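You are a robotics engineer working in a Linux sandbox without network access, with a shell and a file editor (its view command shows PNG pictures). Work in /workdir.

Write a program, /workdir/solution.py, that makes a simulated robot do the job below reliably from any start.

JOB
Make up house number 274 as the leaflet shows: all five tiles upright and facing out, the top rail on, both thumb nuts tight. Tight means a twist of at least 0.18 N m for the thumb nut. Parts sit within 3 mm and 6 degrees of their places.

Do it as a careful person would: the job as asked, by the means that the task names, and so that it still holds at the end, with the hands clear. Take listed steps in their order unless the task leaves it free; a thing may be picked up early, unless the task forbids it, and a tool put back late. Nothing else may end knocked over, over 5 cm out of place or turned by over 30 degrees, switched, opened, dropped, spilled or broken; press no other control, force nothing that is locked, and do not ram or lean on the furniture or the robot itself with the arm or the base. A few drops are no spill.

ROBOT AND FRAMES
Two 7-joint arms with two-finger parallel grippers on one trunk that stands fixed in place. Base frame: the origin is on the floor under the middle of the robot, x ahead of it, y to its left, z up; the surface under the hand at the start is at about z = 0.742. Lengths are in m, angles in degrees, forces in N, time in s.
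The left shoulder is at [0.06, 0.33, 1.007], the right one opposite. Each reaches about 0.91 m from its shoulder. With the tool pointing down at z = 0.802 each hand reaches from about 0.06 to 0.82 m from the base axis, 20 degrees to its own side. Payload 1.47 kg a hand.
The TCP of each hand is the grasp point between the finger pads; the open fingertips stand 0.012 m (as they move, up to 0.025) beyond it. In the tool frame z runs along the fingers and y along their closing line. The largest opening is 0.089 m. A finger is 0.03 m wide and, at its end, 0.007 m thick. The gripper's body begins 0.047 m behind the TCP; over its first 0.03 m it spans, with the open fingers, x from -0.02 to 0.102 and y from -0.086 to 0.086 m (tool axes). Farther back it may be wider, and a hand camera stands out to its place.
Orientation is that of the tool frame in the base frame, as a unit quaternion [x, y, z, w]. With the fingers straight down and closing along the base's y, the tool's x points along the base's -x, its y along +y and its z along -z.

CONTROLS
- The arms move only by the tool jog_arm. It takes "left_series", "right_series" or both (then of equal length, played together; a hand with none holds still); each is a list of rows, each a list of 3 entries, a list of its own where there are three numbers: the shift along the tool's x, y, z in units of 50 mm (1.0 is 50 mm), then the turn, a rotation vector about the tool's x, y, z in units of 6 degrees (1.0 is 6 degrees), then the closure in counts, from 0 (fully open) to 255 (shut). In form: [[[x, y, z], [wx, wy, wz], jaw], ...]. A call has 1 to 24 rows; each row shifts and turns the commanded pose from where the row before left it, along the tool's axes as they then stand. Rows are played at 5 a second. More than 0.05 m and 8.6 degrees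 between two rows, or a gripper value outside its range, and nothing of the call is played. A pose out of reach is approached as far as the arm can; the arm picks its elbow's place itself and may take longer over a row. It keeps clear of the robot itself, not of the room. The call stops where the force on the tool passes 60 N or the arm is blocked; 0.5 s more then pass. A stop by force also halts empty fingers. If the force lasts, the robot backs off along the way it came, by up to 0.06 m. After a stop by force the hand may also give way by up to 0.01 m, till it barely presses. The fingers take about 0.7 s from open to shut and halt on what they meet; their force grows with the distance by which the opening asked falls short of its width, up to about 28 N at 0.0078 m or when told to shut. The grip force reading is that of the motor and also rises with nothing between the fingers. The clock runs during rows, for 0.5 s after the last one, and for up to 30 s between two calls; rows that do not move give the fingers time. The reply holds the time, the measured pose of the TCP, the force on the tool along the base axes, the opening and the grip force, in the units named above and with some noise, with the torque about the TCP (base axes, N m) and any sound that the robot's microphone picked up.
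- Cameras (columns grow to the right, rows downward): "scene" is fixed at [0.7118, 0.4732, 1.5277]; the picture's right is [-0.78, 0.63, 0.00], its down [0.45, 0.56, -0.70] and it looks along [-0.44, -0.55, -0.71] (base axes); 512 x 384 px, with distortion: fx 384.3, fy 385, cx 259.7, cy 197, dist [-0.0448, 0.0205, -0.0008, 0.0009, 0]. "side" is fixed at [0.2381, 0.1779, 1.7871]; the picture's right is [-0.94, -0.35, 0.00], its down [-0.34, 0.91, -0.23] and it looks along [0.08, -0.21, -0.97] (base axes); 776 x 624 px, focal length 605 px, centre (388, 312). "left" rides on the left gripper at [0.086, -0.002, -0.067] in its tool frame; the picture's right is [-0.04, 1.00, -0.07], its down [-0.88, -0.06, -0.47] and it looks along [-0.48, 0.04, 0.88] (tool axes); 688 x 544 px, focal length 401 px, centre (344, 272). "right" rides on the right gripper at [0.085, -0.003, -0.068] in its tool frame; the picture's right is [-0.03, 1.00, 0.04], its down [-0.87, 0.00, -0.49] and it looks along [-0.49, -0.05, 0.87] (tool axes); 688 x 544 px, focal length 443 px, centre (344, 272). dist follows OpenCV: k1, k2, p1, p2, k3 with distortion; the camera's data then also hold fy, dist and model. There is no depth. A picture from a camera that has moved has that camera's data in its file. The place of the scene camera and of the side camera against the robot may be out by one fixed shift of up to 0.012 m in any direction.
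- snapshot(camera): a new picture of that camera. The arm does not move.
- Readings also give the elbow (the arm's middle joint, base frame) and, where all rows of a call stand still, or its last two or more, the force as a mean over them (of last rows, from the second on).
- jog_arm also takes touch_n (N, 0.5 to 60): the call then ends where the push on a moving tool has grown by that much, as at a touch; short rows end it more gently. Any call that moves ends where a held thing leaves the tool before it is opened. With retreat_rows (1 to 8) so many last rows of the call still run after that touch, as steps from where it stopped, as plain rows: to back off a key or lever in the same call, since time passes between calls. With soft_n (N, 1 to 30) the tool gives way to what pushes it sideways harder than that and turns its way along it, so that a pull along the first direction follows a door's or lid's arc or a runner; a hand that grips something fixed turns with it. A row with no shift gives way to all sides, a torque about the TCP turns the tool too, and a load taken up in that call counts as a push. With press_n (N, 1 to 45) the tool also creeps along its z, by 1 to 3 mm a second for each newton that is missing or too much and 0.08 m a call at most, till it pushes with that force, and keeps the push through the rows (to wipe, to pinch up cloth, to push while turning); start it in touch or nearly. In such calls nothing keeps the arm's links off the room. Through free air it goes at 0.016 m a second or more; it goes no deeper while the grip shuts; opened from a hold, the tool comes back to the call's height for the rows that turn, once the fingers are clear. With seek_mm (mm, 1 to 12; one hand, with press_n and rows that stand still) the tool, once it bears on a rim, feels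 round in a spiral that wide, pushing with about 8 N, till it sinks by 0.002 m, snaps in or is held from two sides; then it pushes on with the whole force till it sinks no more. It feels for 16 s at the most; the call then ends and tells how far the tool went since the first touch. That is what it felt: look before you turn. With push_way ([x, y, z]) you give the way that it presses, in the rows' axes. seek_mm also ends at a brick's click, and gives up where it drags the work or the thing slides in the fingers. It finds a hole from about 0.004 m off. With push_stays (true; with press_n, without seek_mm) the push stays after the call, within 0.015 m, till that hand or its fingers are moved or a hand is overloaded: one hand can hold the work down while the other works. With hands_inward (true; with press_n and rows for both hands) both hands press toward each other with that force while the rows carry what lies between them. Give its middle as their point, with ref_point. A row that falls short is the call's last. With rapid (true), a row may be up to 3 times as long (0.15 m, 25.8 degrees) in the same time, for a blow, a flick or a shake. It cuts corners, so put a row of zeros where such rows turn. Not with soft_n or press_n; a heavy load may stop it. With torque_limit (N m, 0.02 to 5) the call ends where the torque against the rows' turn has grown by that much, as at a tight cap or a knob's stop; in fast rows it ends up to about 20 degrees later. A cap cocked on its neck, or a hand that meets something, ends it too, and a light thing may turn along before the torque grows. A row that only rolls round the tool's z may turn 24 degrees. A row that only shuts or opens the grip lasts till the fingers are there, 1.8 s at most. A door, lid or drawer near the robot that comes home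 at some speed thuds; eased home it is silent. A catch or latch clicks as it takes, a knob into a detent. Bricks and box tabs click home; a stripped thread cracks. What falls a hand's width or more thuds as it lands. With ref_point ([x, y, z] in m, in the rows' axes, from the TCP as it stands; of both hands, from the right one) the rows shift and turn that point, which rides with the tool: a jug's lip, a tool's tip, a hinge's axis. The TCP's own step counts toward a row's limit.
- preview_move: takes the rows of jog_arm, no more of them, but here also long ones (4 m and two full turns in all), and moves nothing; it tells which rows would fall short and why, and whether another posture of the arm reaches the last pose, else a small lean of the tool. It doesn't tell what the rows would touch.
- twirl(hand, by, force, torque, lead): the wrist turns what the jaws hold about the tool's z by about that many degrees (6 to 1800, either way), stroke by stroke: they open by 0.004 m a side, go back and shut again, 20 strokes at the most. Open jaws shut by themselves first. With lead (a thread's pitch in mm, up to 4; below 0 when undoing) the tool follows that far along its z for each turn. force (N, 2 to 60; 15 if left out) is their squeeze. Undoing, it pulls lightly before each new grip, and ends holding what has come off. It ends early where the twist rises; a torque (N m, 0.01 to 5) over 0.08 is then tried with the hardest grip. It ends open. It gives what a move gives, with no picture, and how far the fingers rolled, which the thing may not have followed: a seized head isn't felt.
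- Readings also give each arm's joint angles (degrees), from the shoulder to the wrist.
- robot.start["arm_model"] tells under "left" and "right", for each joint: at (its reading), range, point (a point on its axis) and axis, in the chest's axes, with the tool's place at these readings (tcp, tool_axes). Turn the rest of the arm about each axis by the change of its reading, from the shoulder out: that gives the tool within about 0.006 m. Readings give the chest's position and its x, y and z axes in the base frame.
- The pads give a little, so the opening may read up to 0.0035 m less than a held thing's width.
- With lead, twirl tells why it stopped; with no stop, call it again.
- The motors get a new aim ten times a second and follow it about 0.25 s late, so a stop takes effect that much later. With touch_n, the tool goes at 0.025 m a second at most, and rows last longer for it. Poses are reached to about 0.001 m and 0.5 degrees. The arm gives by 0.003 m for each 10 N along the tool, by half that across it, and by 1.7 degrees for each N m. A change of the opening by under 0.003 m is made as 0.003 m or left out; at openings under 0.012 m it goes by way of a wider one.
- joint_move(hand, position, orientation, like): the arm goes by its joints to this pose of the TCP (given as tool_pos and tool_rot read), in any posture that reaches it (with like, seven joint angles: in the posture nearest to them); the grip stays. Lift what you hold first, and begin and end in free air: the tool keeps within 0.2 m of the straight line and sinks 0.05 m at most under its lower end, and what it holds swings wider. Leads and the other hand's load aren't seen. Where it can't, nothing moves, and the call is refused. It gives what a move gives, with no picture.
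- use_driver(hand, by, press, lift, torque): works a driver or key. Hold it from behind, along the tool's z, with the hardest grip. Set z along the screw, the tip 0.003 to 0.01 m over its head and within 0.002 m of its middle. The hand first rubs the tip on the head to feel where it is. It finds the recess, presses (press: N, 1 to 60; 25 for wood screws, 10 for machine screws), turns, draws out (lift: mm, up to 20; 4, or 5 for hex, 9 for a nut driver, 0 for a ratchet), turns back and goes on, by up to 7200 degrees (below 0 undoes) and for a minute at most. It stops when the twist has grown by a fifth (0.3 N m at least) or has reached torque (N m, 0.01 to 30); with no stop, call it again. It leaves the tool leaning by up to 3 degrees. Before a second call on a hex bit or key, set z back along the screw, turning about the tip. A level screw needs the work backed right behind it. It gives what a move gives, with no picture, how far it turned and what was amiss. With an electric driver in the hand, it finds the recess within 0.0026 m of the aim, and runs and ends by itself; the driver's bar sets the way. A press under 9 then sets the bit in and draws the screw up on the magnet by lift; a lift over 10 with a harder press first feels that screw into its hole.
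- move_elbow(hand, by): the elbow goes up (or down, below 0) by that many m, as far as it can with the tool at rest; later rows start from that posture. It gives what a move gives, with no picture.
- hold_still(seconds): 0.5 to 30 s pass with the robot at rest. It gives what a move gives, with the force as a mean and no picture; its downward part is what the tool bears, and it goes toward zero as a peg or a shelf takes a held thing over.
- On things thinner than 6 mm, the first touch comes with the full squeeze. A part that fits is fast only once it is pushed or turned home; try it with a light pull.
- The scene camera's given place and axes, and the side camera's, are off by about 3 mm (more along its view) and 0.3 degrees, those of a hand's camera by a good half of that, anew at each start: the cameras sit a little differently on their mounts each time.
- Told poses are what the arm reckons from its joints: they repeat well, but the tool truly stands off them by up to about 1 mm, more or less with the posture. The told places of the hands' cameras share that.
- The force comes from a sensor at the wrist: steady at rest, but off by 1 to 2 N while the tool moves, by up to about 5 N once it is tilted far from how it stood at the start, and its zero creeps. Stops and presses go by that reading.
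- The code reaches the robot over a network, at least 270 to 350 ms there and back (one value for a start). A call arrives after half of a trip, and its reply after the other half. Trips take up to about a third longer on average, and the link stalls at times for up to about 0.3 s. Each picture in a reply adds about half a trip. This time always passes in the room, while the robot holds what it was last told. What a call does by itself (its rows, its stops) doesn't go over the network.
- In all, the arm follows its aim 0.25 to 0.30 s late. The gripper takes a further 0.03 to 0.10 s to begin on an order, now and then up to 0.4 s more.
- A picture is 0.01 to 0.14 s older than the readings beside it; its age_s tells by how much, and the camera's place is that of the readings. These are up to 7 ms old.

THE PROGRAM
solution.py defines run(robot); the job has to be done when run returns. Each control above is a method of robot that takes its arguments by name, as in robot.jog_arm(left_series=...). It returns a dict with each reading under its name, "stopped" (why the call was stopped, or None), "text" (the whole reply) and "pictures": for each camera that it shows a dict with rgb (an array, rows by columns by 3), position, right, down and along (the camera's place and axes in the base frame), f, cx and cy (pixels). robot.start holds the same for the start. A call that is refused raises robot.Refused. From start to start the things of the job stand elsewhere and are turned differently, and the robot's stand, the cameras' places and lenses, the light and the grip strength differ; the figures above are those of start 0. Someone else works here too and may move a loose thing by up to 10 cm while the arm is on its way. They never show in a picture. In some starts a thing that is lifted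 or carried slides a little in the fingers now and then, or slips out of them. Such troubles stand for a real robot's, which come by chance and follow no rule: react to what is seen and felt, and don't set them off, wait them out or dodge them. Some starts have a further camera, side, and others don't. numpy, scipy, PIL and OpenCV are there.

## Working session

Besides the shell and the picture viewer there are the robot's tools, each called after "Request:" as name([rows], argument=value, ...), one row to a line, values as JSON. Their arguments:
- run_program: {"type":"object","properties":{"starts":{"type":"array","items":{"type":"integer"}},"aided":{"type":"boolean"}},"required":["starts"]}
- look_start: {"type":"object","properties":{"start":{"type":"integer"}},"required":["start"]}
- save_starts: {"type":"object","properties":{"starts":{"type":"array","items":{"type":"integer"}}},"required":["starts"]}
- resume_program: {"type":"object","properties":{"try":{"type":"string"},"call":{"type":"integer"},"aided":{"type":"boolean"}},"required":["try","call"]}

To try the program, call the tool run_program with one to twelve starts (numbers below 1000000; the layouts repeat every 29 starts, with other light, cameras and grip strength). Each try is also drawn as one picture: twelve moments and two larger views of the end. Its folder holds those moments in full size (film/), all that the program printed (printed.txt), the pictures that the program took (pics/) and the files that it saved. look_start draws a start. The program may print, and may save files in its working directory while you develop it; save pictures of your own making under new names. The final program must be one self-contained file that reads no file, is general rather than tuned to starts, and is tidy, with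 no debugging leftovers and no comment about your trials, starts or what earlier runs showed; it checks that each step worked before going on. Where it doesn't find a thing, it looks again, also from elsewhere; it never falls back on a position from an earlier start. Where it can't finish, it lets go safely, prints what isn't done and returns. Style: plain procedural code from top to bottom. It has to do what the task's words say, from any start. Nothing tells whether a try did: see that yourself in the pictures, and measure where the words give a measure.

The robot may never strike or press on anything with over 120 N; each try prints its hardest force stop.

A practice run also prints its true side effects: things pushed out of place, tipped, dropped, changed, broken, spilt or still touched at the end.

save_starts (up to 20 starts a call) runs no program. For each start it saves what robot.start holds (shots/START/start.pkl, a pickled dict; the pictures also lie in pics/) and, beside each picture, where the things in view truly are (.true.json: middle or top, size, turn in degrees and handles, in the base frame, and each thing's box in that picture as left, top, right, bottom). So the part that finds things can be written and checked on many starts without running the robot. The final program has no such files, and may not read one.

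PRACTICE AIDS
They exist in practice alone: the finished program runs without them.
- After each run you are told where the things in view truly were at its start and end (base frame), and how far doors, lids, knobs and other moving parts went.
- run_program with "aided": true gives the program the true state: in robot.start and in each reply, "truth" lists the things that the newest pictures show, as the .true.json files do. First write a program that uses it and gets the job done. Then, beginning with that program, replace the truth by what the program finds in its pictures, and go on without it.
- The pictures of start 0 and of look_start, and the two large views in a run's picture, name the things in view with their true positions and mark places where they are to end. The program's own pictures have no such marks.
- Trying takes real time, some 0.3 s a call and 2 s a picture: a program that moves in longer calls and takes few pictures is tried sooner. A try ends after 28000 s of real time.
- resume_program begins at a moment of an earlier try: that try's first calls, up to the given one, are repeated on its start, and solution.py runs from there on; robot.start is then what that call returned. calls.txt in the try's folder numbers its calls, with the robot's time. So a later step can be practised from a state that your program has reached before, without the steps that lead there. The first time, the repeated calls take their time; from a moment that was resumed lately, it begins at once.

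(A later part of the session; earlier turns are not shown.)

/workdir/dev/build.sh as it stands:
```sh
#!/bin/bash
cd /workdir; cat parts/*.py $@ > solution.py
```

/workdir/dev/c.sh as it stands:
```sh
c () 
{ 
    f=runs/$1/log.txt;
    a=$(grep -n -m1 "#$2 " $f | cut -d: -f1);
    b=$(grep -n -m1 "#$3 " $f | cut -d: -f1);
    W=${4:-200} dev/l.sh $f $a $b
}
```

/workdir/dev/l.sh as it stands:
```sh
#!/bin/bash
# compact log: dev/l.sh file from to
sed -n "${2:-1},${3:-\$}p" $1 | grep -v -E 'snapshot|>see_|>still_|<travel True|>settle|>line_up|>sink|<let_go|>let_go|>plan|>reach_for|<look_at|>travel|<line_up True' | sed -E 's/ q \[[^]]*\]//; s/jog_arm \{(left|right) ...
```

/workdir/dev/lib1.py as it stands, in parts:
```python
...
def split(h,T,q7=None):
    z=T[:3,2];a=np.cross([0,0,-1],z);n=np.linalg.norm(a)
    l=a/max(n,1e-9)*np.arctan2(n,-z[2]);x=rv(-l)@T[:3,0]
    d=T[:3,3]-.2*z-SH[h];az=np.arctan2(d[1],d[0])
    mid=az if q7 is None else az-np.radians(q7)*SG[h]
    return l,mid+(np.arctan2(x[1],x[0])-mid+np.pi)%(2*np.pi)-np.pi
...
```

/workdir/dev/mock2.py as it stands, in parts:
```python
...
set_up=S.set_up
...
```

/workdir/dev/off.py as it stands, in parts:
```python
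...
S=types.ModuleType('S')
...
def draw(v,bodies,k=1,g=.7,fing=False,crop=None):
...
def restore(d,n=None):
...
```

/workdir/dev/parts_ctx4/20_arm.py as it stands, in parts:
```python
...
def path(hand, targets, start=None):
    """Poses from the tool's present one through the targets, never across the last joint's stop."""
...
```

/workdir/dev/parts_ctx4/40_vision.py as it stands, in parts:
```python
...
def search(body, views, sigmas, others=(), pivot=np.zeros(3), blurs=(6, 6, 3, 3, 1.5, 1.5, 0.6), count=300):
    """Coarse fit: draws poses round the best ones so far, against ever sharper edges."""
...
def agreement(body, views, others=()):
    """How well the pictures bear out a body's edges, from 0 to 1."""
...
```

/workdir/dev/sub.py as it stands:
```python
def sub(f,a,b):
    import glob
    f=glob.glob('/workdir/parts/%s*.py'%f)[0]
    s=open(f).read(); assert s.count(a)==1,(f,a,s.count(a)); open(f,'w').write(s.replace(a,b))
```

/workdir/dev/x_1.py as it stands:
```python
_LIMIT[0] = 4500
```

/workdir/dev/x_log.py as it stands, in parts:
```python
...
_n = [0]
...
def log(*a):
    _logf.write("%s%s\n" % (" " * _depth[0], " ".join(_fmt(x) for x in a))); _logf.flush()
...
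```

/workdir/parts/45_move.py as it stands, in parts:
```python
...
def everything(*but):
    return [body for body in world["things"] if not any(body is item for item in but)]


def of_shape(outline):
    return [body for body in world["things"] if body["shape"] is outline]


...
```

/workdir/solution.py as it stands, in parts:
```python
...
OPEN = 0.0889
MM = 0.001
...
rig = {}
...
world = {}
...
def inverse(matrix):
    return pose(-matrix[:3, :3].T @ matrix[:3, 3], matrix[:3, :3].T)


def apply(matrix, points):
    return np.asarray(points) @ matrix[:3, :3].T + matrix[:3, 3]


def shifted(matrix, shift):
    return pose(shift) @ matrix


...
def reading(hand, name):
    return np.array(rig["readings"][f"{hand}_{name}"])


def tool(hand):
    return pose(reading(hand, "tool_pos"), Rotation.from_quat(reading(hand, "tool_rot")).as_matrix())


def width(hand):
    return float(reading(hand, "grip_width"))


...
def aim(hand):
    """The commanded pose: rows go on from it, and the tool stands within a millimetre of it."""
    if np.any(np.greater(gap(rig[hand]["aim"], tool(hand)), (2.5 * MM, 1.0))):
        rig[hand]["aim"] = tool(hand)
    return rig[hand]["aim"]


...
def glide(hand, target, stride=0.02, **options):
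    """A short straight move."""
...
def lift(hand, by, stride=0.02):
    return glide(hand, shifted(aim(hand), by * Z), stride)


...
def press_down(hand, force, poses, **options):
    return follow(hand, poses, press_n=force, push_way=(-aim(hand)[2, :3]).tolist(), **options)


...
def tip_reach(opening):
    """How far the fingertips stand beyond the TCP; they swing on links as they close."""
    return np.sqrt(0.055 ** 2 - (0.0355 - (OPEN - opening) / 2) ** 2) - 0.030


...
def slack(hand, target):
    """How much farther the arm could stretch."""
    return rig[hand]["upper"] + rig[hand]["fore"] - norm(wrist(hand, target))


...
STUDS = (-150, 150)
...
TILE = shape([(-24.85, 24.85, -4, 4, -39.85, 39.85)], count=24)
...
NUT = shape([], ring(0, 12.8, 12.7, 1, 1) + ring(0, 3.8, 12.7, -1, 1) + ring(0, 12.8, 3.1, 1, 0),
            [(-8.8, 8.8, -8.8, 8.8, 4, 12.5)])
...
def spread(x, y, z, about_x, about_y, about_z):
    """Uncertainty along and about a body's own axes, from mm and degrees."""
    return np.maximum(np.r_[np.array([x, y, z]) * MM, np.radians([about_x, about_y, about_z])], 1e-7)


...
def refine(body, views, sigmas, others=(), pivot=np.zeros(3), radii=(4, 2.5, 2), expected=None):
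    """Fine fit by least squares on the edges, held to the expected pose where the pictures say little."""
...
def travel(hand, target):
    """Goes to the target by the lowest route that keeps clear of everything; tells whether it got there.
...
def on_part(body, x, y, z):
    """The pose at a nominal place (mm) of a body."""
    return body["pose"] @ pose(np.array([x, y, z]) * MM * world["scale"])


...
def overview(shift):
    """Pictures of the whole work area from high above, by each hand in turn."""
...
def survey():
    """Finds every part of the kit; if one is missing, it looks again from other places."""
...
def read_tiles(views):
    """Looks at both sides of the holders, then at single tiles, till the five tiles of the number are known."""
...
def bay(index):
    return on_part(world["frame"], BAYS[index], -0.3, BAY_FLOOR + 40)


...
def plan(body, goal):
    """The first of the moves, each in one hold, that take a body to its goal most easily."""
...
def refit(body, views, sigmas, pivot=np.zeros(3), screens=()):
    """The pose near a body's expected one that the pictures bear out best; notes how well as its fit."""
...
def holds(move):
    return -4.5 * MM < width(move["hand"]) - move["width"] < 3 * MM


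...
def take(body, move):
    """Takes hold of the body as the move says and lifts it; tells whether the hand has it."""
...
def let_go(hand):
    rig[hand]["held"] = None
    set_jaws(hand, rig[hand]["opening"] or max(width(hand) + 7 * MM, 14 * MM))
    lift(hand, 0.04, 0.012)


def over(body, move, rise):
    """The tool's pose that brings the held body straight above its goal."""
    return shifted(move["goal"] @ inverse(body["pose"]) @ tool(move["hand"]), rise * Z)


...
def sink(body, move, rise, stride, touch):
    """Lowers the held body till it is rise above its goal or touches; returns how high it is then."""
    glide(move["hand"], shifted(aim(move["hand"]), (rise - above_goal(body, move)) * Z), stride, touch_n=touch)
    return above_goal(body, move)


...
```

```bash
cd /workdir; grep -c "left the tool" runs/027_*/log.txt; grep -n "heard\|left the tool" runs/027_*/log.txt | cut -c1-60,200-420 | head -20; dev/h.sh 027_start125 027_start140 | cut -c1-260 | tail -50
```

```text
runs/027_start102/log.txt:0
runs/027_start106/log.txt:0
runs/027_start125/log.txt:1
runs/027_start140/log.txt:1
runs/027_start37/log.txt:0
runs/027_start60/log.txt:0
runs/027_start89/log.txt:0
runs/027_start99/log.txt:0
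runs/027_start125/log.txt:777:    #317 jog_arm {right_series hand): the held thing left the tool; the commanded pose is now the measured one
runs/027_start140/log.txt:690:#267 jog_arm {right_series=24 9 (right hand): the held thing left the tool; the commanded pose is now the measured one
== 027_start125
#33 TILEsprig l y0 l0 w7 s56 s8 homeT(.73)
#55 TILEsprig l y0 l30 w7 s41 s8 homeT(.79)
#75 TILE2 l y180 l10- w7 s51 s8 homeT(.72)
#102 TILE7 r y90 l20 w46 s41 s24 homeT(.69)
#124 TILE4 l y0 l20 w7 s53 s9 homeT(.79)
#149 RAIL l y0 l15 w19 s14 homeT(.69)
#172 NUT l y0 l10- w23 takeF#176(.09) FIND#199(.88)
#199 NUT r y0 l20 w23 s9 homeT(.85)
#276 NUT r y0 l30 w23 s8 s7 s8 [#317 ng left the tool; the commanded pose is now the measured one] SHOW#317(.63) deliverF#317(.63)
== 027_start140
#33 TILEsprig l y180 l10- w8 s45 s8 homeT(.72)
#55 TILEsprig r y0 l0 w8 via s2 s0
#76 TILEsprig l y0 l30 w8 s46 s8 homeT(.71)
#100 TILE2 r y180 l0- w8 via s6 s7
#120 TILE2 l y0 l0 w8 s56 s58 s46 s8 homeT(.72)
#151 TILE7 l y0 l10 w8 s46 s9 homeT(.79)
#170 TILE4 r y180 l10 w8 via s21 SHOW#195(.48) s19 SHOW#207(.45) s28 s15 s15 s15 s15 deliverF#233(.45) s21 SHOW#247(.38) s35 SHOW#258(.45) s35 deliverF#265(.45) [#267 ng left the tool; the commanded pose is now the measured one]
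```

```bash
cd /workdir && source dev/c.sh; grep -E "^ *#(29[0-9]|30[0-9]|31[0-7]) " runs/027_start125/log.txt | cut -c1-210 | sed 's/ q \[[^]]*\]//; s/right_series/r/'; echo; grep -h "touch_n=8" runs/02[367]_*/log.txt | sed 's/.*F \(\[[^]]*\]\).*\] \(.*\)/\1 \2/' | cut -c1-130 | awk '{printf "%s | ", $3; if (NR%12==0) print ""}'
```

```text
    #290 jog_arm {r=16} <743.7 -111.2 905.5 y55.9 t30.2@55> w24.0 F [-0.3, 0.6, -0.6] T [-0.06, -0.07, -0.05] 
   #291 snapshot {camera=right} 
    #292 jog_arm {r=2} <718.1 -93.7 905.1 y56.0 t30.2@55> w24.0 F [0.3, 0.3, -0.8] T [-0.01, 0.0, 0.0] 
   #293 snapshot {camera=right} 
    #294 jog_arm {r=3} <755.4 -68.6 898.6 y55.9 t30.1@56> w24.0 F [-0.2, 0.3, -0.6] T [-0.03, -0.05, -0.03] 
    #295 snapshot {camera=right} 
    #296 jog_arm {r=2} <755.2 -67.9 887.8 y55.9 t30.2@55> w24.0 F [0.0, 0.5, -0.4] T [-0.06, -0.01, -0.01] 
    #297 jog_arm {r=10 touch_n=3} <755.2 -68.1 881.7 y55.9 t30.2@55> w24.0 F [-0.1, 0.2, 0.5] T [-0.03, -0.01, -0.01] stopped in row 10 (right hand): the force on the t
   #298 jog_arm {r=4 press_n=5 push_way=[-0.5026, -0.0002479, 0.8645] soft_n=2} <755.4 -68.0 881.6 y55.9 t30.5@55> w24.0 F [0.2, 0.5, 5.1] T [-0.04, 0.0, -0.02] 
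   #299 jog_arm {r=12 press_n=4 push_way=[-0.5076, -0.002746, 0.8616] torque_limit=0.25} <754.3 -66.6 881.9 y-3.8 t30.3@-4> w24.0 F [-0.8, -0.3, 3.7] T [-0.05, 0.02, -0.02] q [45, 46, -30, 81, 10, 30
   #300 jog_arm {r=17 touch_n=8} <754.0 -66.2 894.8 y-3.6 t30.1@-4> w24.4 F [-0.2, 0.5, -0.4] T [-0.07, -0.03, -0.04] 
    #301 jog_arm {r=11} <753.9 -67.7 897.5 y55.2 t30.3@54> w24.0 F [-0.1, 0.4, -0.9] T [-0.02, -0.05, -0.03] 
    #302 snapshot {camera=right} 
    #303 jog_arm {r=2} <756.4 -65.6 886.2 y55.1 t28.5@54> w24.0 F [-0.1, 0.4, -0.7] T [-0.04, -0.04, -0.03] 
    #304 jog_arm {r=1} <756.2 -65.6 886.5 y55.1 t28.5@54> w24.0 F [-0.2, 0.3, -0.6] T [-0.03, -0.04, -0.02] 
    #305 jog_arm {r=9 touch_n=3} <755.6 -64.5 880.3 y54.9 t28.6@54> w23.2 F [-0.8, 2.4, 0.1] T [0.06, 0.02, -0.15] stopped in row 9 (right hand): the force on the tool 
   #306 jog_arm {r=4 press_n=5 push_way=[-0.4784, 0.0002939, 0.8781] seek_mm=3} <754.4 -65.3 877.5 y51.2 t28.7@50> w22.8 F [-1.1, 2.5, 4.3] T [-0.1, -0.02, -0.16] the r
   #307 jog_arm {r=12 press_n=4 push_way=[-0.481, -0.004559, 0.8767] torque_limit=0.25} <755.9 -68.8 877.0 y-7.4 t28.6@-7> w22.4 F [2.2, 0.7, 3.2] T [0.13, 0.02, -0.03] q [45, 48, -30, 78, 10, 34, 28
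   #308 jog_arm {r=17 touch_n=8} <752.5 -67.1 885.8 y-7.3 t28.5@-8> w22.4 F [-0.9, 1.4, -5.3] T [-0.13, -0.05, -0.05] 
    #309 jog_arm {r=11} <756.7 -65.7 899.5 y55.4 t28.3@55> w22.4 F [0.2, 0.5, -0.7] T [-0.05, 0.0, -0.01] 
    #310 snapshot {camera=right} 
    #311 jog_arm {r=2} <758.9 -62.6 886.1 y55.7 t26.1@55> w22.4 F [0.0, 0.3, -0.4] T [-0.03, -0.02, -0.01] 
    #312 jog_arm {r=1} <758.8 -62.8 886.2 y55.7 t26.1@55> w22.4 F [-0.2, 0.4, -0.6] T [-0.04, -0.05, -0.03] 
    #313 jog_arm {r=11 touch_n=3} <758.9 -62.6 879.7 y55.6 t26.0@55> w22.4 F [0.1, 0.5, 0.3] T [-0.07, 0.0, -0.01] stopped in row 11 (right hand): the force on the tool
   #314 jog_arm {r=4 press_n=5 push_way=[-0.4391, 0.001653, 0.8984] seek_mm=5} <759.5 -58.4 876.6 y56.8 t25.6@56> w22.4 F [-0.5, -2.5, 5.9] T [-0.14, 0.08, 0.0] the rig
   #315 jog_arm {r=12 press_n=4 push_way=[-0.4327, 0.0009353, 0.9015] torque_limit=0.25} <761.7 -64.0 876.1 y-3.3 t25.8@-2> w22.4 F [1.4, -3.4, 3.8] T [-0.17, 0.01, 0.02] q [40, 49, -25, 73, 10, 38, 
   #316 jog_arm {r=17 touch_n=8} <760.6 -63.2 881.6 y-3.0 t25.3@-3> w22.4 F [0.6, -2.0, -4.7] T [-0.26, -0.08, -0.03] 
    #317 jog_arm {r=7} <653.0 3.7 937.8 y-13.9 t28.1@-13> w0.0 F [0.1, 0.4, 0.0] T [-0.06, 0.02, -0.03] stopped in row 5 (right hand): the held thing left the tool; the

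-4.6] | -4.0] | -6.1] | -5.1] | -0.5] | -0.3] | -5.2] | 0.0] | -1.3] | -4.9] | -0.3] | -1.9] | 
-4.7] | 0.9] | -4.9] | -0.1] | -6.9] | 0.6] | 0.1] | 0.0] | -6.7] | 0.7] | -6.1] | 1.5] | 
-6.1] | -3.6] | -4.9] | -0.4] | -5.3] | -4.7] | -0.5] | 0.1] | -5.2] | -0.7] | 0.2] | -4.5] | 
-0.5] | -4.8] | -3.9] | -0.9] | -6.3] | -6.6] | 
```

```bash
cd /workdir && source dev/c.sh; c 027_start140 170 197 200 | sed 's/ q \[[^]]*\]//; s/right_series/r/' | grep -v "^ *>still\|^ *>travel\|^ *<travel" | head -70
```

```text
<is_home True TILE7<707.0 96.7 795.7 y-50.0 t0.0@-106> fit0.79
<fit_tile None
>fit_tile 3
<plan  TILE4<726.9 -234.3 778.8 y130.7 t0.0@-139>
<plan  TILE4<726.9 -234.3 778.8 y130.7 t0.0@-139>
>take TILE4<726.9 -234.3 778.8 y130.7 t0.0@-139> 
#171 j24} <357.2 380.9 1116.5 y-16.7 t5.6@49> w88.8 F [0.3, 0.0, 0.3] T [-0.01, 0.03, -0.02] 
#172 j8} <280.1 480.0 1116.5 y20.1 t0.2@-34> w88.8 F [0.6, 0.4, 0.2] T [-0.05, 0.09, -0.02] 
#173 j23} <727.0 -232.0 868.3 y-49.2 t10.0@-49> w26.0 F [0.0, 0.2, 0.2] T [-0.02, 0.0, -0.01] 
<still_there True TILE4<726.7 -234.2 778.9 y129.3 t0.2@40> fit0.77
#175 j5 touch_n=6} <726.9 -231.9 843.7 y-50.2 t10.0@-51> w26.0 F [-0.5, 0.2, 0.2] T [-0.02, -0.07, 0.0] 
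<still_there True TILE4<726.8 -234.1 779.1 y129.4 t0.2@40> fit0.75
#177 j5 touch_n=6} <726.6 -232.4 819.2 y-50.9 t10.0@-51> w26.0 F [-0.4, 0.2, 0.1] T [-0.02, -0.07, 0.0] 
<still_there True TILE4<726.8 -234.4 779.1 y129.3 t0.1@40> fit0.76
#179 j1} <726.3 -232.4 819.0 y-50.8 t10.0@-51> w26.0 F [0.0, 0.1, 0.0] T [-0.01, -0.01, -0.01] 
<reach_for True TILE4<726.8 -234.4 779.1 y129.3 t0.1@40> fit0.76
#180 j2} <726.3 -232.4 819.0 y-50.8 t10.0@-51> w8.0 F [-0.2, 0.2, 0.0] T [-0.03, -0.05, 0.0] 
#181 j4} <726.0 -231.9 853.8 y-50.8 t10.0@-51> w8.0 F [-0.4, -0.3, -1.2] T [0.05, -0.06, 0.0] 
<take True TILE4<726.5 -233.9 813.9 y129.3 t0.1@40> fit0.76
>deliver TILE4<726.5 -233.9 813.9 y129.3 t0.1@40> fit0.76  set_aside
>set_tile TILE4<726.5 -233.9 813.9 y129.3 t0.1@40> fit0.76 
#182 j24} <486.9 -109.8 874.1 y83.3 t5.6@118> w8.0 F [0.2, -0.1, -0.5] T [0.01, 0.02, -0.01] 
#183 j10} <524.4 -28.0 873.5 y121.4 t10.1@121> w8.0 F [-0.1, 0.0, -0.4] T [0.02, -0.03, -0.01] 
#184 move_elbow {hand=right by=0.2} <524.1 -28.0 873.6 y121.4 t10.1@123> w8.0 F [-0.3, 0.0, -0.9] T [-0.01, -0.02, -0.01] right hand out of reach, approached as far as the arm can: row 1
#185 j3} <523.8 -28.1 853.2 y121.4 t10.1@123> w8.0 F [-0.1, -0.1, -0.4] T [0.01, -0.04, -0.02] 
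#187 j2} <523.1 -28.2 841.7 y121.4 t10.1@123> w8.0 F [0.1, 0.1, -0.6] T [-0.01, 0.01, -0.01] 
#188 j11 touch_n=4} <523.7 -28.0 839.9 y121.4 t10.1@123> w8.0 F [0.0, 0.1, 0.4] T [-0.01, 0.02, -0.01] stopped in row 4 touch
<sink 0.02104 TILE4<523.2 -26.0 800.0 y-58.5 t0.3@-2> fit0.76
#189 j8 press_n=7  soft_n=1.5} <523.9 -28.1 839.8 y121.6 t10.3@122> w8.0 F [-0.4, -1.0, 6.5] T [0.09, 0.14, 0.01] 
#190 j4} <523.0 -27.9 853.9 y121.6 t10.3@122> w8.0 F [0.0, -0.3, -0.7] T [0.04, 0.0, -0.02] 
<set_tile None TILE4<522.5 -25.7 814.0 y-58.4 t0.4@-46> fit0.76
>show TILE4<522.5 -25.7 814.0 y-58.4 t0.4@-46> fit0.76 
#191 j24} <564.8 39.6 972.1 y-9.8 t8.6@-18> w8.0 F [-0.2, -0.1, -0.5] T [0.04, -0.02, -0.01] 
#192 j4} <567.8 44.1 972.4 y-19.6 t9.9@-21> w8.0 F [-0.3, -0.2, -0.6] T [0.04, -0.05, 0.01] 
#193 j16} <565.7 221.8 1095.0 y90.0 t30.1@-89> w88.8 F [0.4, 0.1, 0.4] T [0.0, 0.07, -0.05] 
<see_in_hand None TILE4<570.3 42.2 934.0 y160.4 t2.7@153> fit0.48
#195 j16} <279.9 479.6 1116.2 y20.3 t0.4@-8> w88.8 F [0.4, 0.4, 0.2] T [-0.06, 0.07, -0.03] 
<show None TILE4<570.2 42.3 933.9 y160.4 t2.7@153> fit0.48
>set_tile TILE4<570.2 42.3 933.9 y160.4 t2.7@153> fit0.48 
#196 j24} <529.8 -21.7 884.4 y111.0 t6.6@118> w8.0 F [0.1, 0.0, -0.4] T [0.01, 0.0, -0.01] 
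#197 j2} <524.5 -29.2 871.5 y121.2 t7.2@124> w8.0 F [-0.1, 0.1, -0.4] T [0.0, -0.03, 0.0] 
```

```bash
cd /workdir && cat dev/held.py; python3 dev/held.py 3 2.5 440 027_start140:194 027_start140:206 027_start140:246 027_start125:293 027_start125:295 027_start125:302
```

```text
from off import *
# held.py cols zoom size RUN:n[r] ...  crop round the held body
ims=[]
for a in sys.argv[4:]:
    r,n=a.split(':');d=glob.glob('runs/'+r)[0];k=int(n.rstrip('r'));v=restore(d,k)
    m=pickle.load(open(d+'/meta.pkl','rb'))[k];b=S.world['things'][m['held'][m['hand']]];z=int(sys.argv[3])
    ims.append(draw(v,[] if 'r' in n else [b for b in S.everything() if len(b['shape']['edges'])],float(sys.argv[2]),float(os.environ.get('G',.6)),'r' not in n,(S.on_part(b,0,0,float(os.environ.get('OZ',-10)))[:3,3],(z,z))))
mont(ims,int(sys.argv[1]),'pics/m.png',1,sys.argv[4:])Traceback (most recent call last):
  File "/workdir/dev/held.py", line 6, in <module>
    m=pickle.load(open(d+'/meta.pkl','rb'))[k];b=S.world['things'][m['held'][m['hand']]];z=int(sys.argv[3])
                                                 ~~~~~~~~~~~~~~~~~^^^^^^^^^^^^^^^^^^^^^^
TypeError: list indices must be integers or slices, not NoneType
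```

View /workdir/pics/m.png

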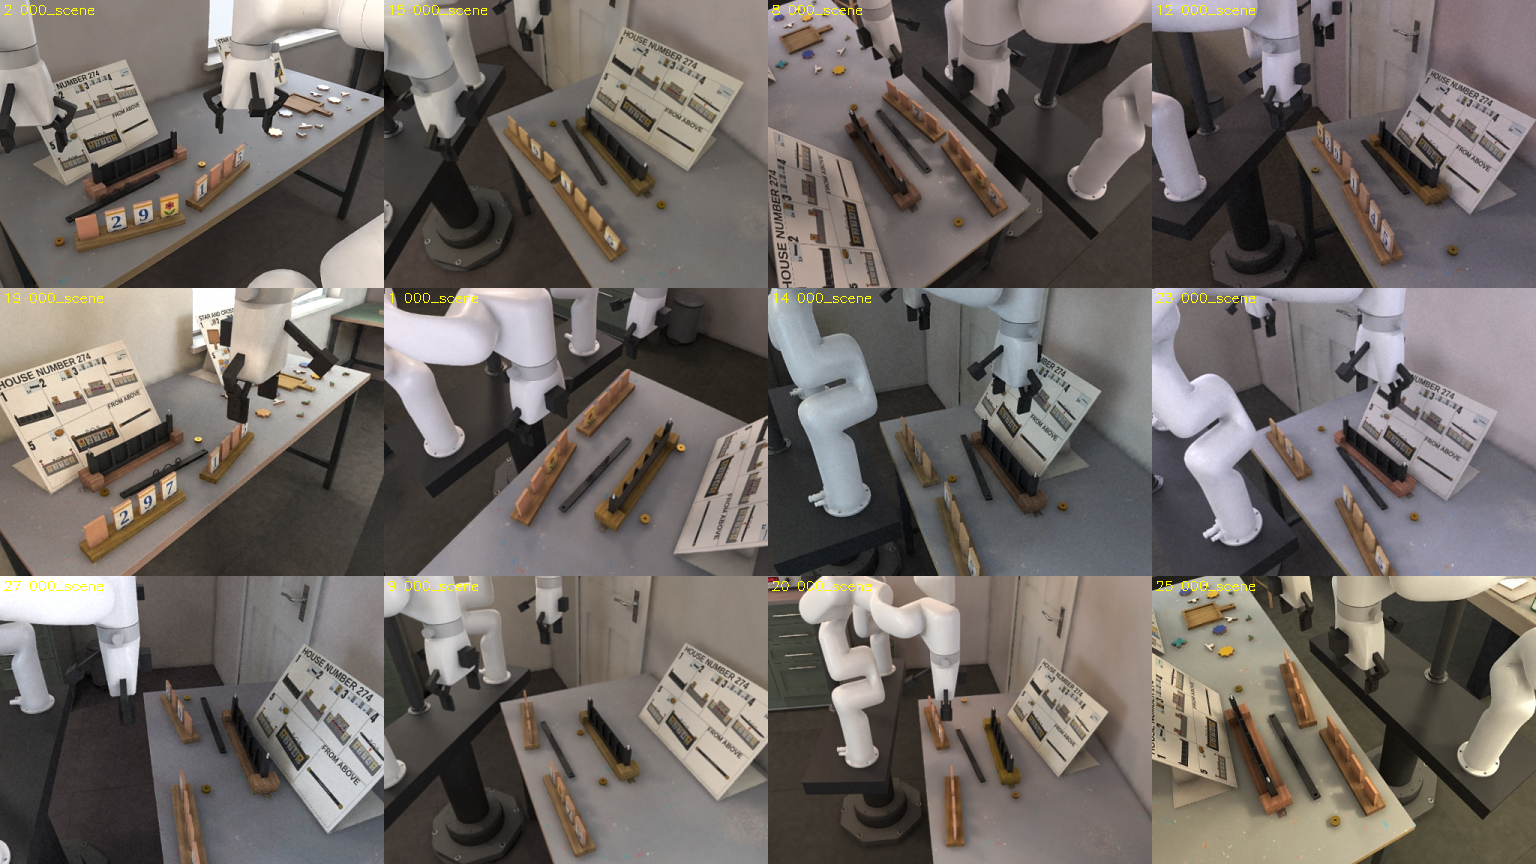

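```bash
cd /workdir && sed -i "s/m\['held'\]\[m\['hand'\]\]/[i for i in m['held'].values() if i is not None][0]/" dev/held.py && rm -f pics/m.png && python3 dev/held.py 3 2.2 380 027_start140:194 027_start140:206 027_start140:246 027_start125:293 027_start125:295 027_start125:302
```

```text
(no output)
```

View /workdir/pics/m.png

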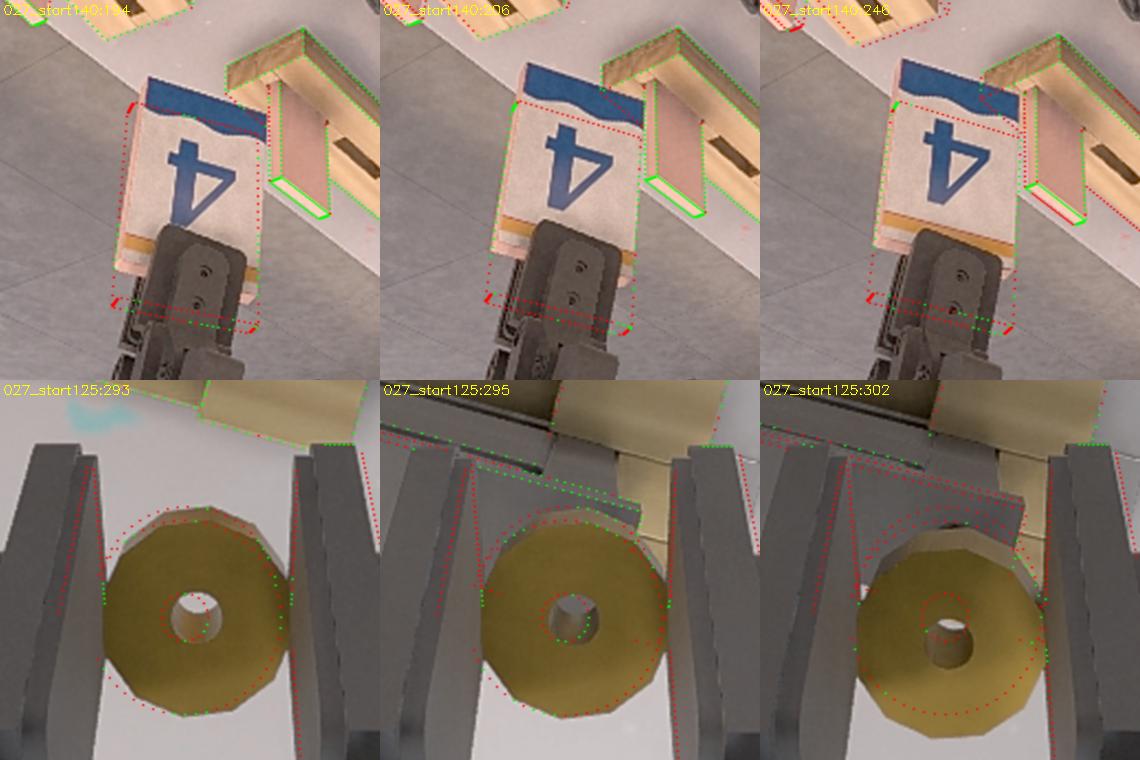

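```bash
cd /workdir && cat > dev/nutstat.py <<'E'
import re,glob,sys
for f in sorted(sum([glob.glob('/workdir/runs/%s*/log.txt'%a) for a in sys.argv[1:]],[])):
    o=[];on=False
    for l in open(f):
        if '>set_nut' in l:on=True;o.append('||')
        if '<set_nut' in l:on=False
        if not on:continue
        m=re.search(r'#\d+ jog_arm \{(.*?)\} <(\S+) (\S+) (\S+) y\S+ t([\d.]+).*? w(\S+) F \[\S+ \S+ (\S+)\]',l)
        if m:
            x,y,z,t,w,F=map(float,m.groups()[1:]);k=m[1]
            if 'touch_n=3' in k:p0=(x,y,z)
            elif 'soft' in k or 'seek' in k:o.append('%s(%.1f,%.1f)'%('soft' if 'soft' in k else 'seek',((x-p0[0])**2+(y-p0[1])**2)**.5,z-p0[2]))
            elif 'torque' in k:o.append('h%.1f'%(s+z-p0[2]));pull=True
            elif 'touch_n' in k and o[-1][0]=='h':o.append('%s;'%('OK' if F<-2.8 else 'no'))
        m=re.search(r'<sink (\S+)',l)
        if m:s=float(m[1])*1000;o.append('l%d s%.1f'%(round(t,-1),s))
    if o:print(f.split('/')[-2][4:],' '.join(o))
E
python3 dev/nutstat.py 026 027; grep -h "seek_mm" runs/027_*/log.txt | sed 's/.*\] //' | cut -c1-200 | head -4
```

```text
start100 || l30 s6.7 soft(0.1,-0.1) h5.3 no; || l50 s9.6 soft(0.4,-0.1) h9.8 no; l50 s9.5 seek(3.0,-4.4) h4.6 OK;
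start104 || l0 s8.4 soft(0.4,0.0) h8.4 no; l0 s5.9 seek(2.8,-0.8) h4.8 no; || l30 s9.0 soft(0.7,0.0) h5.6 OK;
start114 || l20 s7.4 soft(0.4,0.0) h7.3 no; || l20 s7.7 soft(0.2,0.0) h7.3 OK;
start88 || l0 s9.0 soft(0.2,0.1) h9.1 no; l0 s6.2 seek(1.0,-0.4) h5.6 OK; l0 s10.9 seek(1.3,-4.6) h6.0 no; || l0 s5.4 soft(0.2,0.0) h5.2 no;
start102 || l0 s7.5 soft(0.2,0.0) h7.2 no; || l50 s7.9 soft(1.9,1.6) h7.6 OK; || l50 s9.0 soft(0.1,-0.1) h9.0 no; l50 s8.7 seek(3.5,-2.6) h5.9 OK; l50 s9.0 seek(1.7,-2.5) h6.6 no;
start106 || l30 s6.3 soft(0.3,0.0) h6.5 OK; || l30 s6.6 soft(0.1,0.0) h6.3 OK;
start125 || l20 s9.3 soft(0.8,0.0) h8.9 OK; || l30 s8.0 soft(0.2,-0.1) h8.2 no; l30 s6.8 seek(1.4,-2.8) h3.5 OK; l30 s8.1 seek(4.2,-3.1) h4.5 OK;
start37 || l0 s10.0 soft(0.3,0.0) h10.1 no; l0 s6.7 seek(0.7,-1.1) h5.4 no; || l0 s6.6 soft(0.2,0.0) h6.3 OK;
start60 || l10 s9.2 soft(0.4,0.0) h9.3 no; l10 s9.2 seek(0.8,-4.4) h4.5 no; || l30 s6.3 soft(0.4,0.0) h6.1 OK;
start89 || l10 s9.0 soft(0.1,0.0) h5.4 no; l10 s8.1 seek(3.6,-4.0) h3.8 OK; || l30 s5.0 soft(0.1,0.0) h5.0 OK;
start99 || l0 s9.9 soft(0.1,0.0) h9.9 no; l0 s9.6 seek(1.6,-3.8) h5.7 OK; || l40 s5.7 soft(0.9,-0.1) h6.9 OK;
the right tool went since the first touch: [-0.0026, -0.0026, -0.0025]
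the right tool went since the first touch: [-0.0007, -0.0017, -0.0023]
the right tool went since the first touch: [-0.0013, -0.0009, -0.0029]
the right tool went since the first touch: [0.0001, 0.004, -0.0033]
```

```bash
cd /workdir; dev/h.sh 027_start89 027_start102 027_start60 027_start37 027_start99 027_start106 | sed 's/homeT/h/' | cut -c1-200
```

```text
== 027_start89
#34 TILEsprig l y0 l20 w8 s42 s8 h(.66)
#55 TILEsprig r y90 l20 w47 [#68 rm REFUSED row 1 steps farther than a row can; nothing moved] SHOW#72(.83) s41 s41 h(.83)
#83 TILE2 l y0 l30 w8 s42 s9 h(.44)
#108 TILE7 r y180 l20- w8 s56 s56 s42 s9 h(.80)
#138 TILE4 r y0 l40 w8 s57 s56 s9 h(.66)
#166 RAIL r y0 l15- w19 via s2
#182 RAIL r y0 l30 w19 s17 s17 s5 h(.51)
#213 NUT l y0 l10 w23 s9 s8 h(.84)
#286 NUT r y0 l30 w23 s5 h(.80)
== 027_start102
#29 TILEsprig l y180 l10- w8 s44 s8 h(.82)
#51 TILEsprig r y0 l0 w8 via s1 s-0
#72 TILEsprig l y0 l30 w8 s58 s59 SHOW#103(.78) s53 s8 h(.78)
#116 TILE2 l y180 l10- w8 s44 s8 h(.74)
#139 TILE7 r y180 l10 w8 via s2 s-0
#160 TILE7 l y0 l10 w8 s43 s9 h(.64)
#188 TILE4 l y-90 l40- w48 s58 s56 s25 h(.76)
#217 RAIL l y0 l15 w19 s6 h(.68)
#236 NUT l y0 l0 w24 s8 h(.80)
#307 NUT r y0 l50 w24 s8 SHOW#337(.63) s9 s9 s9 h(.83)
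== 027_start60
#34 TILEsprig l y0 l20 w8 s42 s8 h(.59)
#55 TILEsprig r y90 l20 w47 [#70 rm REFUSED row 1 steps farther than a row can; nothing moved] SHOW#74(.79) s42 s39 h(.79)
#86 TILE2 l y0 l20 w8 s42 s8 h(.70)
#109 TILE7 r y180 l20- w8 s41 s9 h(.76)
#131 TILE4 r y0 l40 w8 s42 s9 h(.83)
#154 RAIL r y1 l16- w4 via s1
#171 RAIL r y0 l30 w19 s17 s17 s5 h(.58)
#203 NUT l y0 l10 w23 takeF#209(.20) FIND#231(.84)
#231 NUT r y0 l10 w23 s9 s9 h(.83)
#306 NUT r y0 l30 w23 s6 h(.87)
== 027_start37
#38 TILEsprig l y0 l0 w8 s65 SHOW#58(.69) s47 s8 h(.69)
#68 TILEsprig r y0 l0 w8 s58 s59 s8 h(.55)
#97 TILE2 l y0 l0 w8 s48 s8 h(.75)
#121 TILE7 r y180 l0- w8 s47 s9 h(.61)
#145 TILE4 r y180 l0- w8 s48 s7 h(.64)
#166 RAIL r y0 l0 w21 s7 h(.57)
#187 NUT l y0 l0 w26 s10 s7 h(.83)
#265 NUT r y0 l0 w26 s7 h(.80)
== 027_start99
#33 TILEsprig l y0 l0 w8 s46 s8 h(.76)
#53 TILEsprig r y0 l30 w8 s46 s8 h(.68)
#77 TILE2 l y0 l10 w8 s46 s7 h(.79)
#100 TILE7 r y180 l20- w8 s56 s8 h(.61)
#124 TILE4 r y0 l40 w8 s46 s8 h(.71)
#145 RAIL r y-3 l19 w20 via s0
#161 RAIL l y0 l30 w20 s6 h(.40)
#186 NUT l y0 l0 w25 s10 s10 h(.83)
#259 NUT r y0 l40 w25 s6 h(.77)
== 027_start106
#30 TILEsprig r y0 l0 w8 via s1 s1
#50 TILEsprig l y90 l30 w48 s45 s39 h(.62)
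#75 TILEsprig r y180 l50 w8 s43 s8 h(.79)
#98 TILE2 l y90 l30 w48 s44 s23 h(.65)
#122 TILE7 r y90 l40 w48 s44 s24 h(.64)
#150 TILE4 l y0 l0 w8 via s2 s0
#175 TILE4 r y90 l40 w48 s44 s24 h(.64)
#204 RAIL r y3 l45 w19 s5 h(.72)
#226 NUT l y0 l30 w24 s6 h(.83)
#320 NUT r y0 l30 w24 s7 h(.85)
```

```bash
cd /workdir && grep -E "^ *#(6[5-9]) " runs/027_start89/log.txt | cut -c1-330; grep -h "out of reach\|blocked\|fell short" runs/027_*/log.txt | grep -v move_elbow | cut -c1-250 | head -12; grep -B1 -A3 "is_home.*RAIL" runs/027_start99/log.txt | grep "is_home\|look_at" | cut -c1-200
```

```text
  #65 jog_arm {right_series=2} <691.9 -370.7 829.9 y-129.3 t20.0@-129> w46.8 F [-0.1, 0.0, 0.3] T [-0.08, -0.02, -0.02] q [-1, 54, 5, 59, -19, 82, 137] 
  #66 jog_arm {right_series=4} <691.7 -370.3 865.8 y-129.3 t20.1@-129> w46.8 F [0.0, 0.0, -0.3] T [-0.07, -0.02, -0.02] q [-2, 52, 8, 56, -21, 87, 137] 
    #67 jog_arm {right_series=24} <718.0 -347.0 873.2 y-129.3 t19.8@-128> w46.8 F [-0.2, 0.1, -0.3] T [-0.06, -0.04, -0.02] q [4, 70, 0, 23, -14, 101, 132] right hand out of reach, approached as far as the arm can: row 3 (row 3: the arm is stretched; short by 0.015 m and 0.0 degrees)
    #68 jog_arm REFUSED row 1 steps farther than a row can; nothing moved
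    #69 jog_arm {right_series=18} <596.0 -152.6 968.6 y-20.2 t20.2@-20> w46.8 F [-0.1, 0.0, -0.5] T [0.02, -0.03, 0.03] q [1, 9, 23, 112, -24, 48, 57] 
    #69 jog_arm {right_series=24} <717.9 -346.8 869.6 y-128.8 t20.0@-128> w46.8 F [-0.6, 0.7, 0.7] T [-0.08, -0.14, 0.04] q [0, 72, 26, 21, -38, 104, 136] right hand out of reach, approached as far as the arm can: row 3 (row 3: the arm is stretched; 
    #67 jog_arm {right_series=24} <718.0 -347.0 873.2 y-129.3 t19.8@-128> w46.8 F [-0.2, 0.1, -0.3] T [-0.06, -0.04, -0.02] q [4, 70, 0, 23, -14, 101, 132] right hand out of reach, approached as far as the arm can: row 3 (row 3: the arm is stretched;
 >is_home RAIL<692.8 -34.5 846.2 y-48.8 t0.0@-167> fit0.78 <692.8 -34.5 846.2 y-48.8 t0.0@-167>   [t455 r571]
  >look_at [0.6928, -0.0345, 0.8462] [-0.5598, -0.4895, 0.6686] 0.28   [t455 r571]
  <look_at view186
 <is_home True RAIL<692.8 -34.5 846.2 y-48.8 t0.0@-167> fit0.40
```

```bash
cd /workdir && python3 - <<'E'
import sys;sys.path.insert(0,'dev')
from off import *
ims=[]
for d,n in (('runs/027_start99',186),('runs/027_start89',213)):
    v=restore(d,n);r=S.of_shape(S.RAIL)[0]
    print(S.agreement(r,[v],S.everything()))
    ims.append(draw(v,[r],1.1,.6))
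cv2.imwrite('pics/m.png',np.hstack(ims))
E
```

```text
0.3079961853828786
0.38415222950800215
```

View /workdir/pics/m.png

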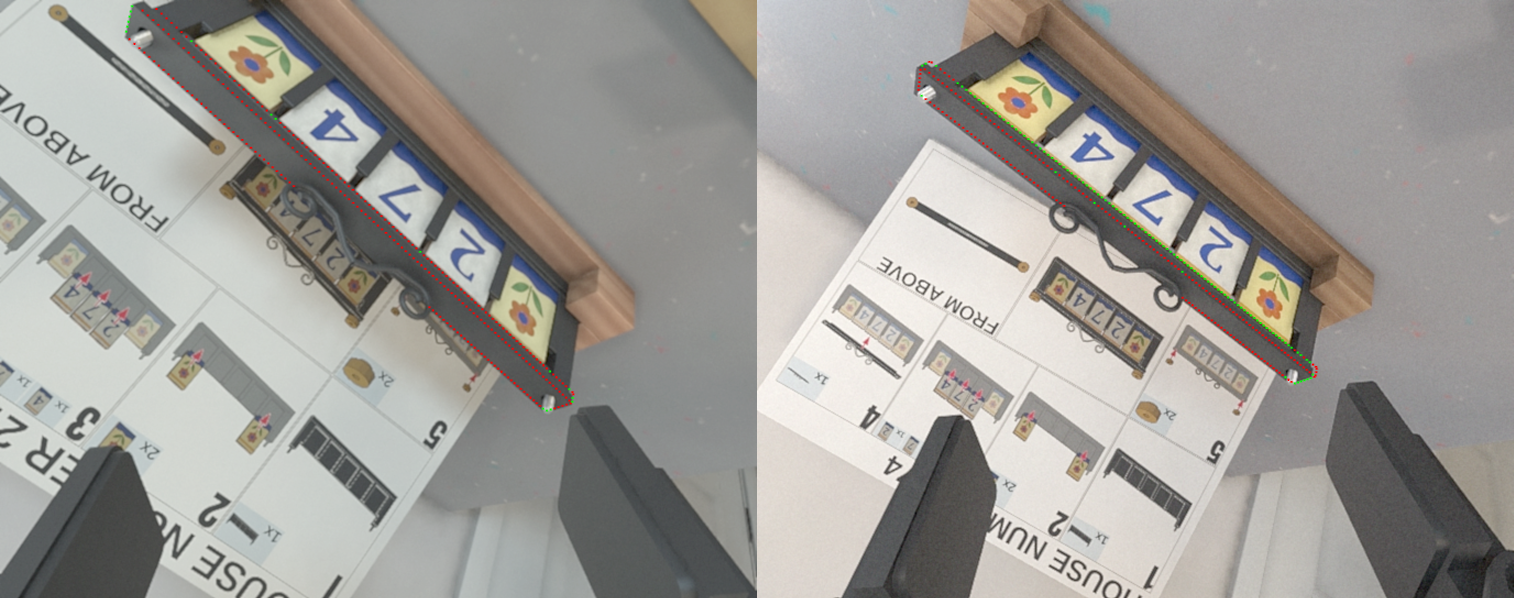

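```bash
cd /workdir && python3 - <<'E'
import sys;sys.path.insert(0,'dev')
from sub import sub
sub('45','''        if spare > most:
''','''        spare = min(spare, *(slack(hand, step) for step in poses))
        if spare > most:
''')
sub('62','''def refit(body, views, sigmas, pivot=np.zeros(3), screens=()):''','''def refit(body, views, sigmas, pivot=np.zeros(3), screens=(), slides=(0,)):''')
sub('62','''    for breadth in (0, 1, 3):
        trial = dict(body)
        if breadth:
            search(trial, views, breadth * sigmas, others, pivot)
        refine(trial, views, max(breadth, 1) * sigmas / 2, others, pivot, (6, 4, 3), body["pose"])
''','''    for breadth, slide in itertools.product((0, 1, 3), slides):
        start = shifted(body["pose"], -slide * Z)
        trial = dict(body, pose=start)
        if breadth:
            search(trial, views, breadth * sigmas, others, pivot)
        refine(trial, views, max(breadth, 1) * sigmas / 2, others, pivot, (6, 4, 3), start)
''')
sub('62','''    matrix = refit(body, [view], sigmas, apply(move["hold"], (tip_reach(move["width"]) - 8 * MM) * Z), screens)
''','''    slides = np.arange(0, 0.025, 0.006) if screens and body["shape"] is TILE else (0,)
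    matrix = refit(body, [view], sigmas, apply(move["hold"], (tip_reach(move["width"]) - 8 * MM) * Z), screens, slides)
''')
sub('62','''spread(1, 0.7, 2, 0, 0.3, 0)), seat)[0] < 0.005 and body["fit"] > 0.4''','''spread(1, 0.7, 2, 0, 0.3, 0.3)), seat)[0] < 0.005 and body["fit"] > 0.33''')
sub('65','''    rig[hand]["held"], body["holder"] = body, None
    lift(''','''    off_centre = (inverse(tool(hand)) @ body["pose"] @ move["hold"])[1, 3]
    body.update(pose=shifted(body["pose"], -off_centre * tool(hand)[:3, 1]), holder=None)
    rig[hand]["held"] = body
    lift(''')
sub('65','''        sink(nut, move, tip - 0.005, 0.001, 3)
        press_down(hand, 5, [aim(hand)] * 4, **({"seek_mm": 1 + 2 * attempt} if attempt else {"soft_n": 2}))
''','''        free = reading(hand, "contact_force")[2]
        missed = sink(nut, move, tip - 0.005, 0.001, 3) > tip - 0.0018 or attempt
        press_down(hand, 5, [aim(hand)] * 4, **({"seek_mm": 3 + attempt} if missed else {"soft_n": 2}))
''')
sub('65','''        if holds(move) and glide(hand, shifted(aim(hand), 0.016 * Z), 0.001, touch_n=8):
            lift(hand, -0.002)
''','''        caught = glide(hand, shifted(aim(hand), 0.013 * Z), 0.001, touch_n=7) or reading(hand, "contact_force")[2] < free - 2
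        if caught and holds(move):
            sink(nut, move, tip - 0.008, 0.001, 5)
''')
E
cat > dev/x_slip.py <<'E'
_slip = {"arm": None}
_call2 = call
def call(control, **k):
    "practice only: opens the jaws once during a carry, after so many rows"
    h = "left" if "left_series" in k else "right"
    if control == "jog_arm" and _slip["arm"] is not None and rig[h]["held"] and len(k) == 1:
        rows = k[h + "_series"]
        if _slip["arm"] < len(rows):
            n = _slip["arm"]; _slip["arm"] = None
            c = int(255 * (1 - (width(h) + 0.008) / OPEN))
            log("INJECT", rig[h]["held"])
            _call2(control, **{h + "_series": (rows[:n] + [[r[0], r[1], c] for r in rows[n:n + 2]] + [[[0, 0, 0], [0, 0, 0], c]] * 2)[:24]})
            r = _call2(control, **{h + "_series": [[[0, 0, 0], [0, 0, 0], 255]] * 2})
            r["stopped"] = "the held thing left the tool"
            return r
        _slip["arm"] -= len(rows)
    return _call2(control, **k)
E
cat > dev/x_drop.py <<'E'
_truth = {}
_call3 = call
def call(control, **k):
    r = _call3(control, **k)
    if control == "snapshot":
        import pickle
        _truth[_n[0]] = r.get("truth"); pickle.dump(_truth, open("truth.pkl", "wb"))
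    return r
def run(robot):
    set_up(robot); read_tiles(survey())
    rng = np.random.default_rng(int(world["scale"] * 1e6))
    tiles = [t for t in of_shape(TILE) if "face" in t]
    jobs = [(t, bay(int(rng.integers(5))), 0.097) for t in rng.permutation(tiles)[:5]]
    jobs = [(n, on_part(world["frame"], x, 0, 112), 0.03) for n, x in zip(sorted(of_shape(NUT), key=lambda n: -n["pose"][1, 3]), STUDS)] + jobs
    for i, (body, goal, rise) in enumerate(jobs):
        move = plan(body, goal)
        if move["cost"] < np.inf and take(body, move):
            _slip["arm"] = int(rng.integers(9))
            travel(move["hand"], over(body, move, rise if move["last"] else 0.05))
            _slip["arm"] = None
            world["things"] = everything(body)
        let_go(move["hand"])
        if i in (3, 6):
            overview((0, 0, 0))
E
bash dev/build.sh dev/x_log.py dev/x_1.py dev/x_slip.py dev/x_drop.py && grep -c while solution.py; python3 -m pyflakes solution.py 2>&1 | head; timeout 400 python3 dev/mock2.py 0 2>&1 | tail -5
```

```text
0
python3.13: No module named pyflakes
Done: the five tiles and the rail are in place, and both nuts are tight.
{'set_tile': 5, 'is_home': 8, 'set_rail': 1, 'set_nut': 34, 'show': 22, 'set_aside': 10, 'set_on_table': 10, 'run_down': 2, 'clear_away': 1}
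```

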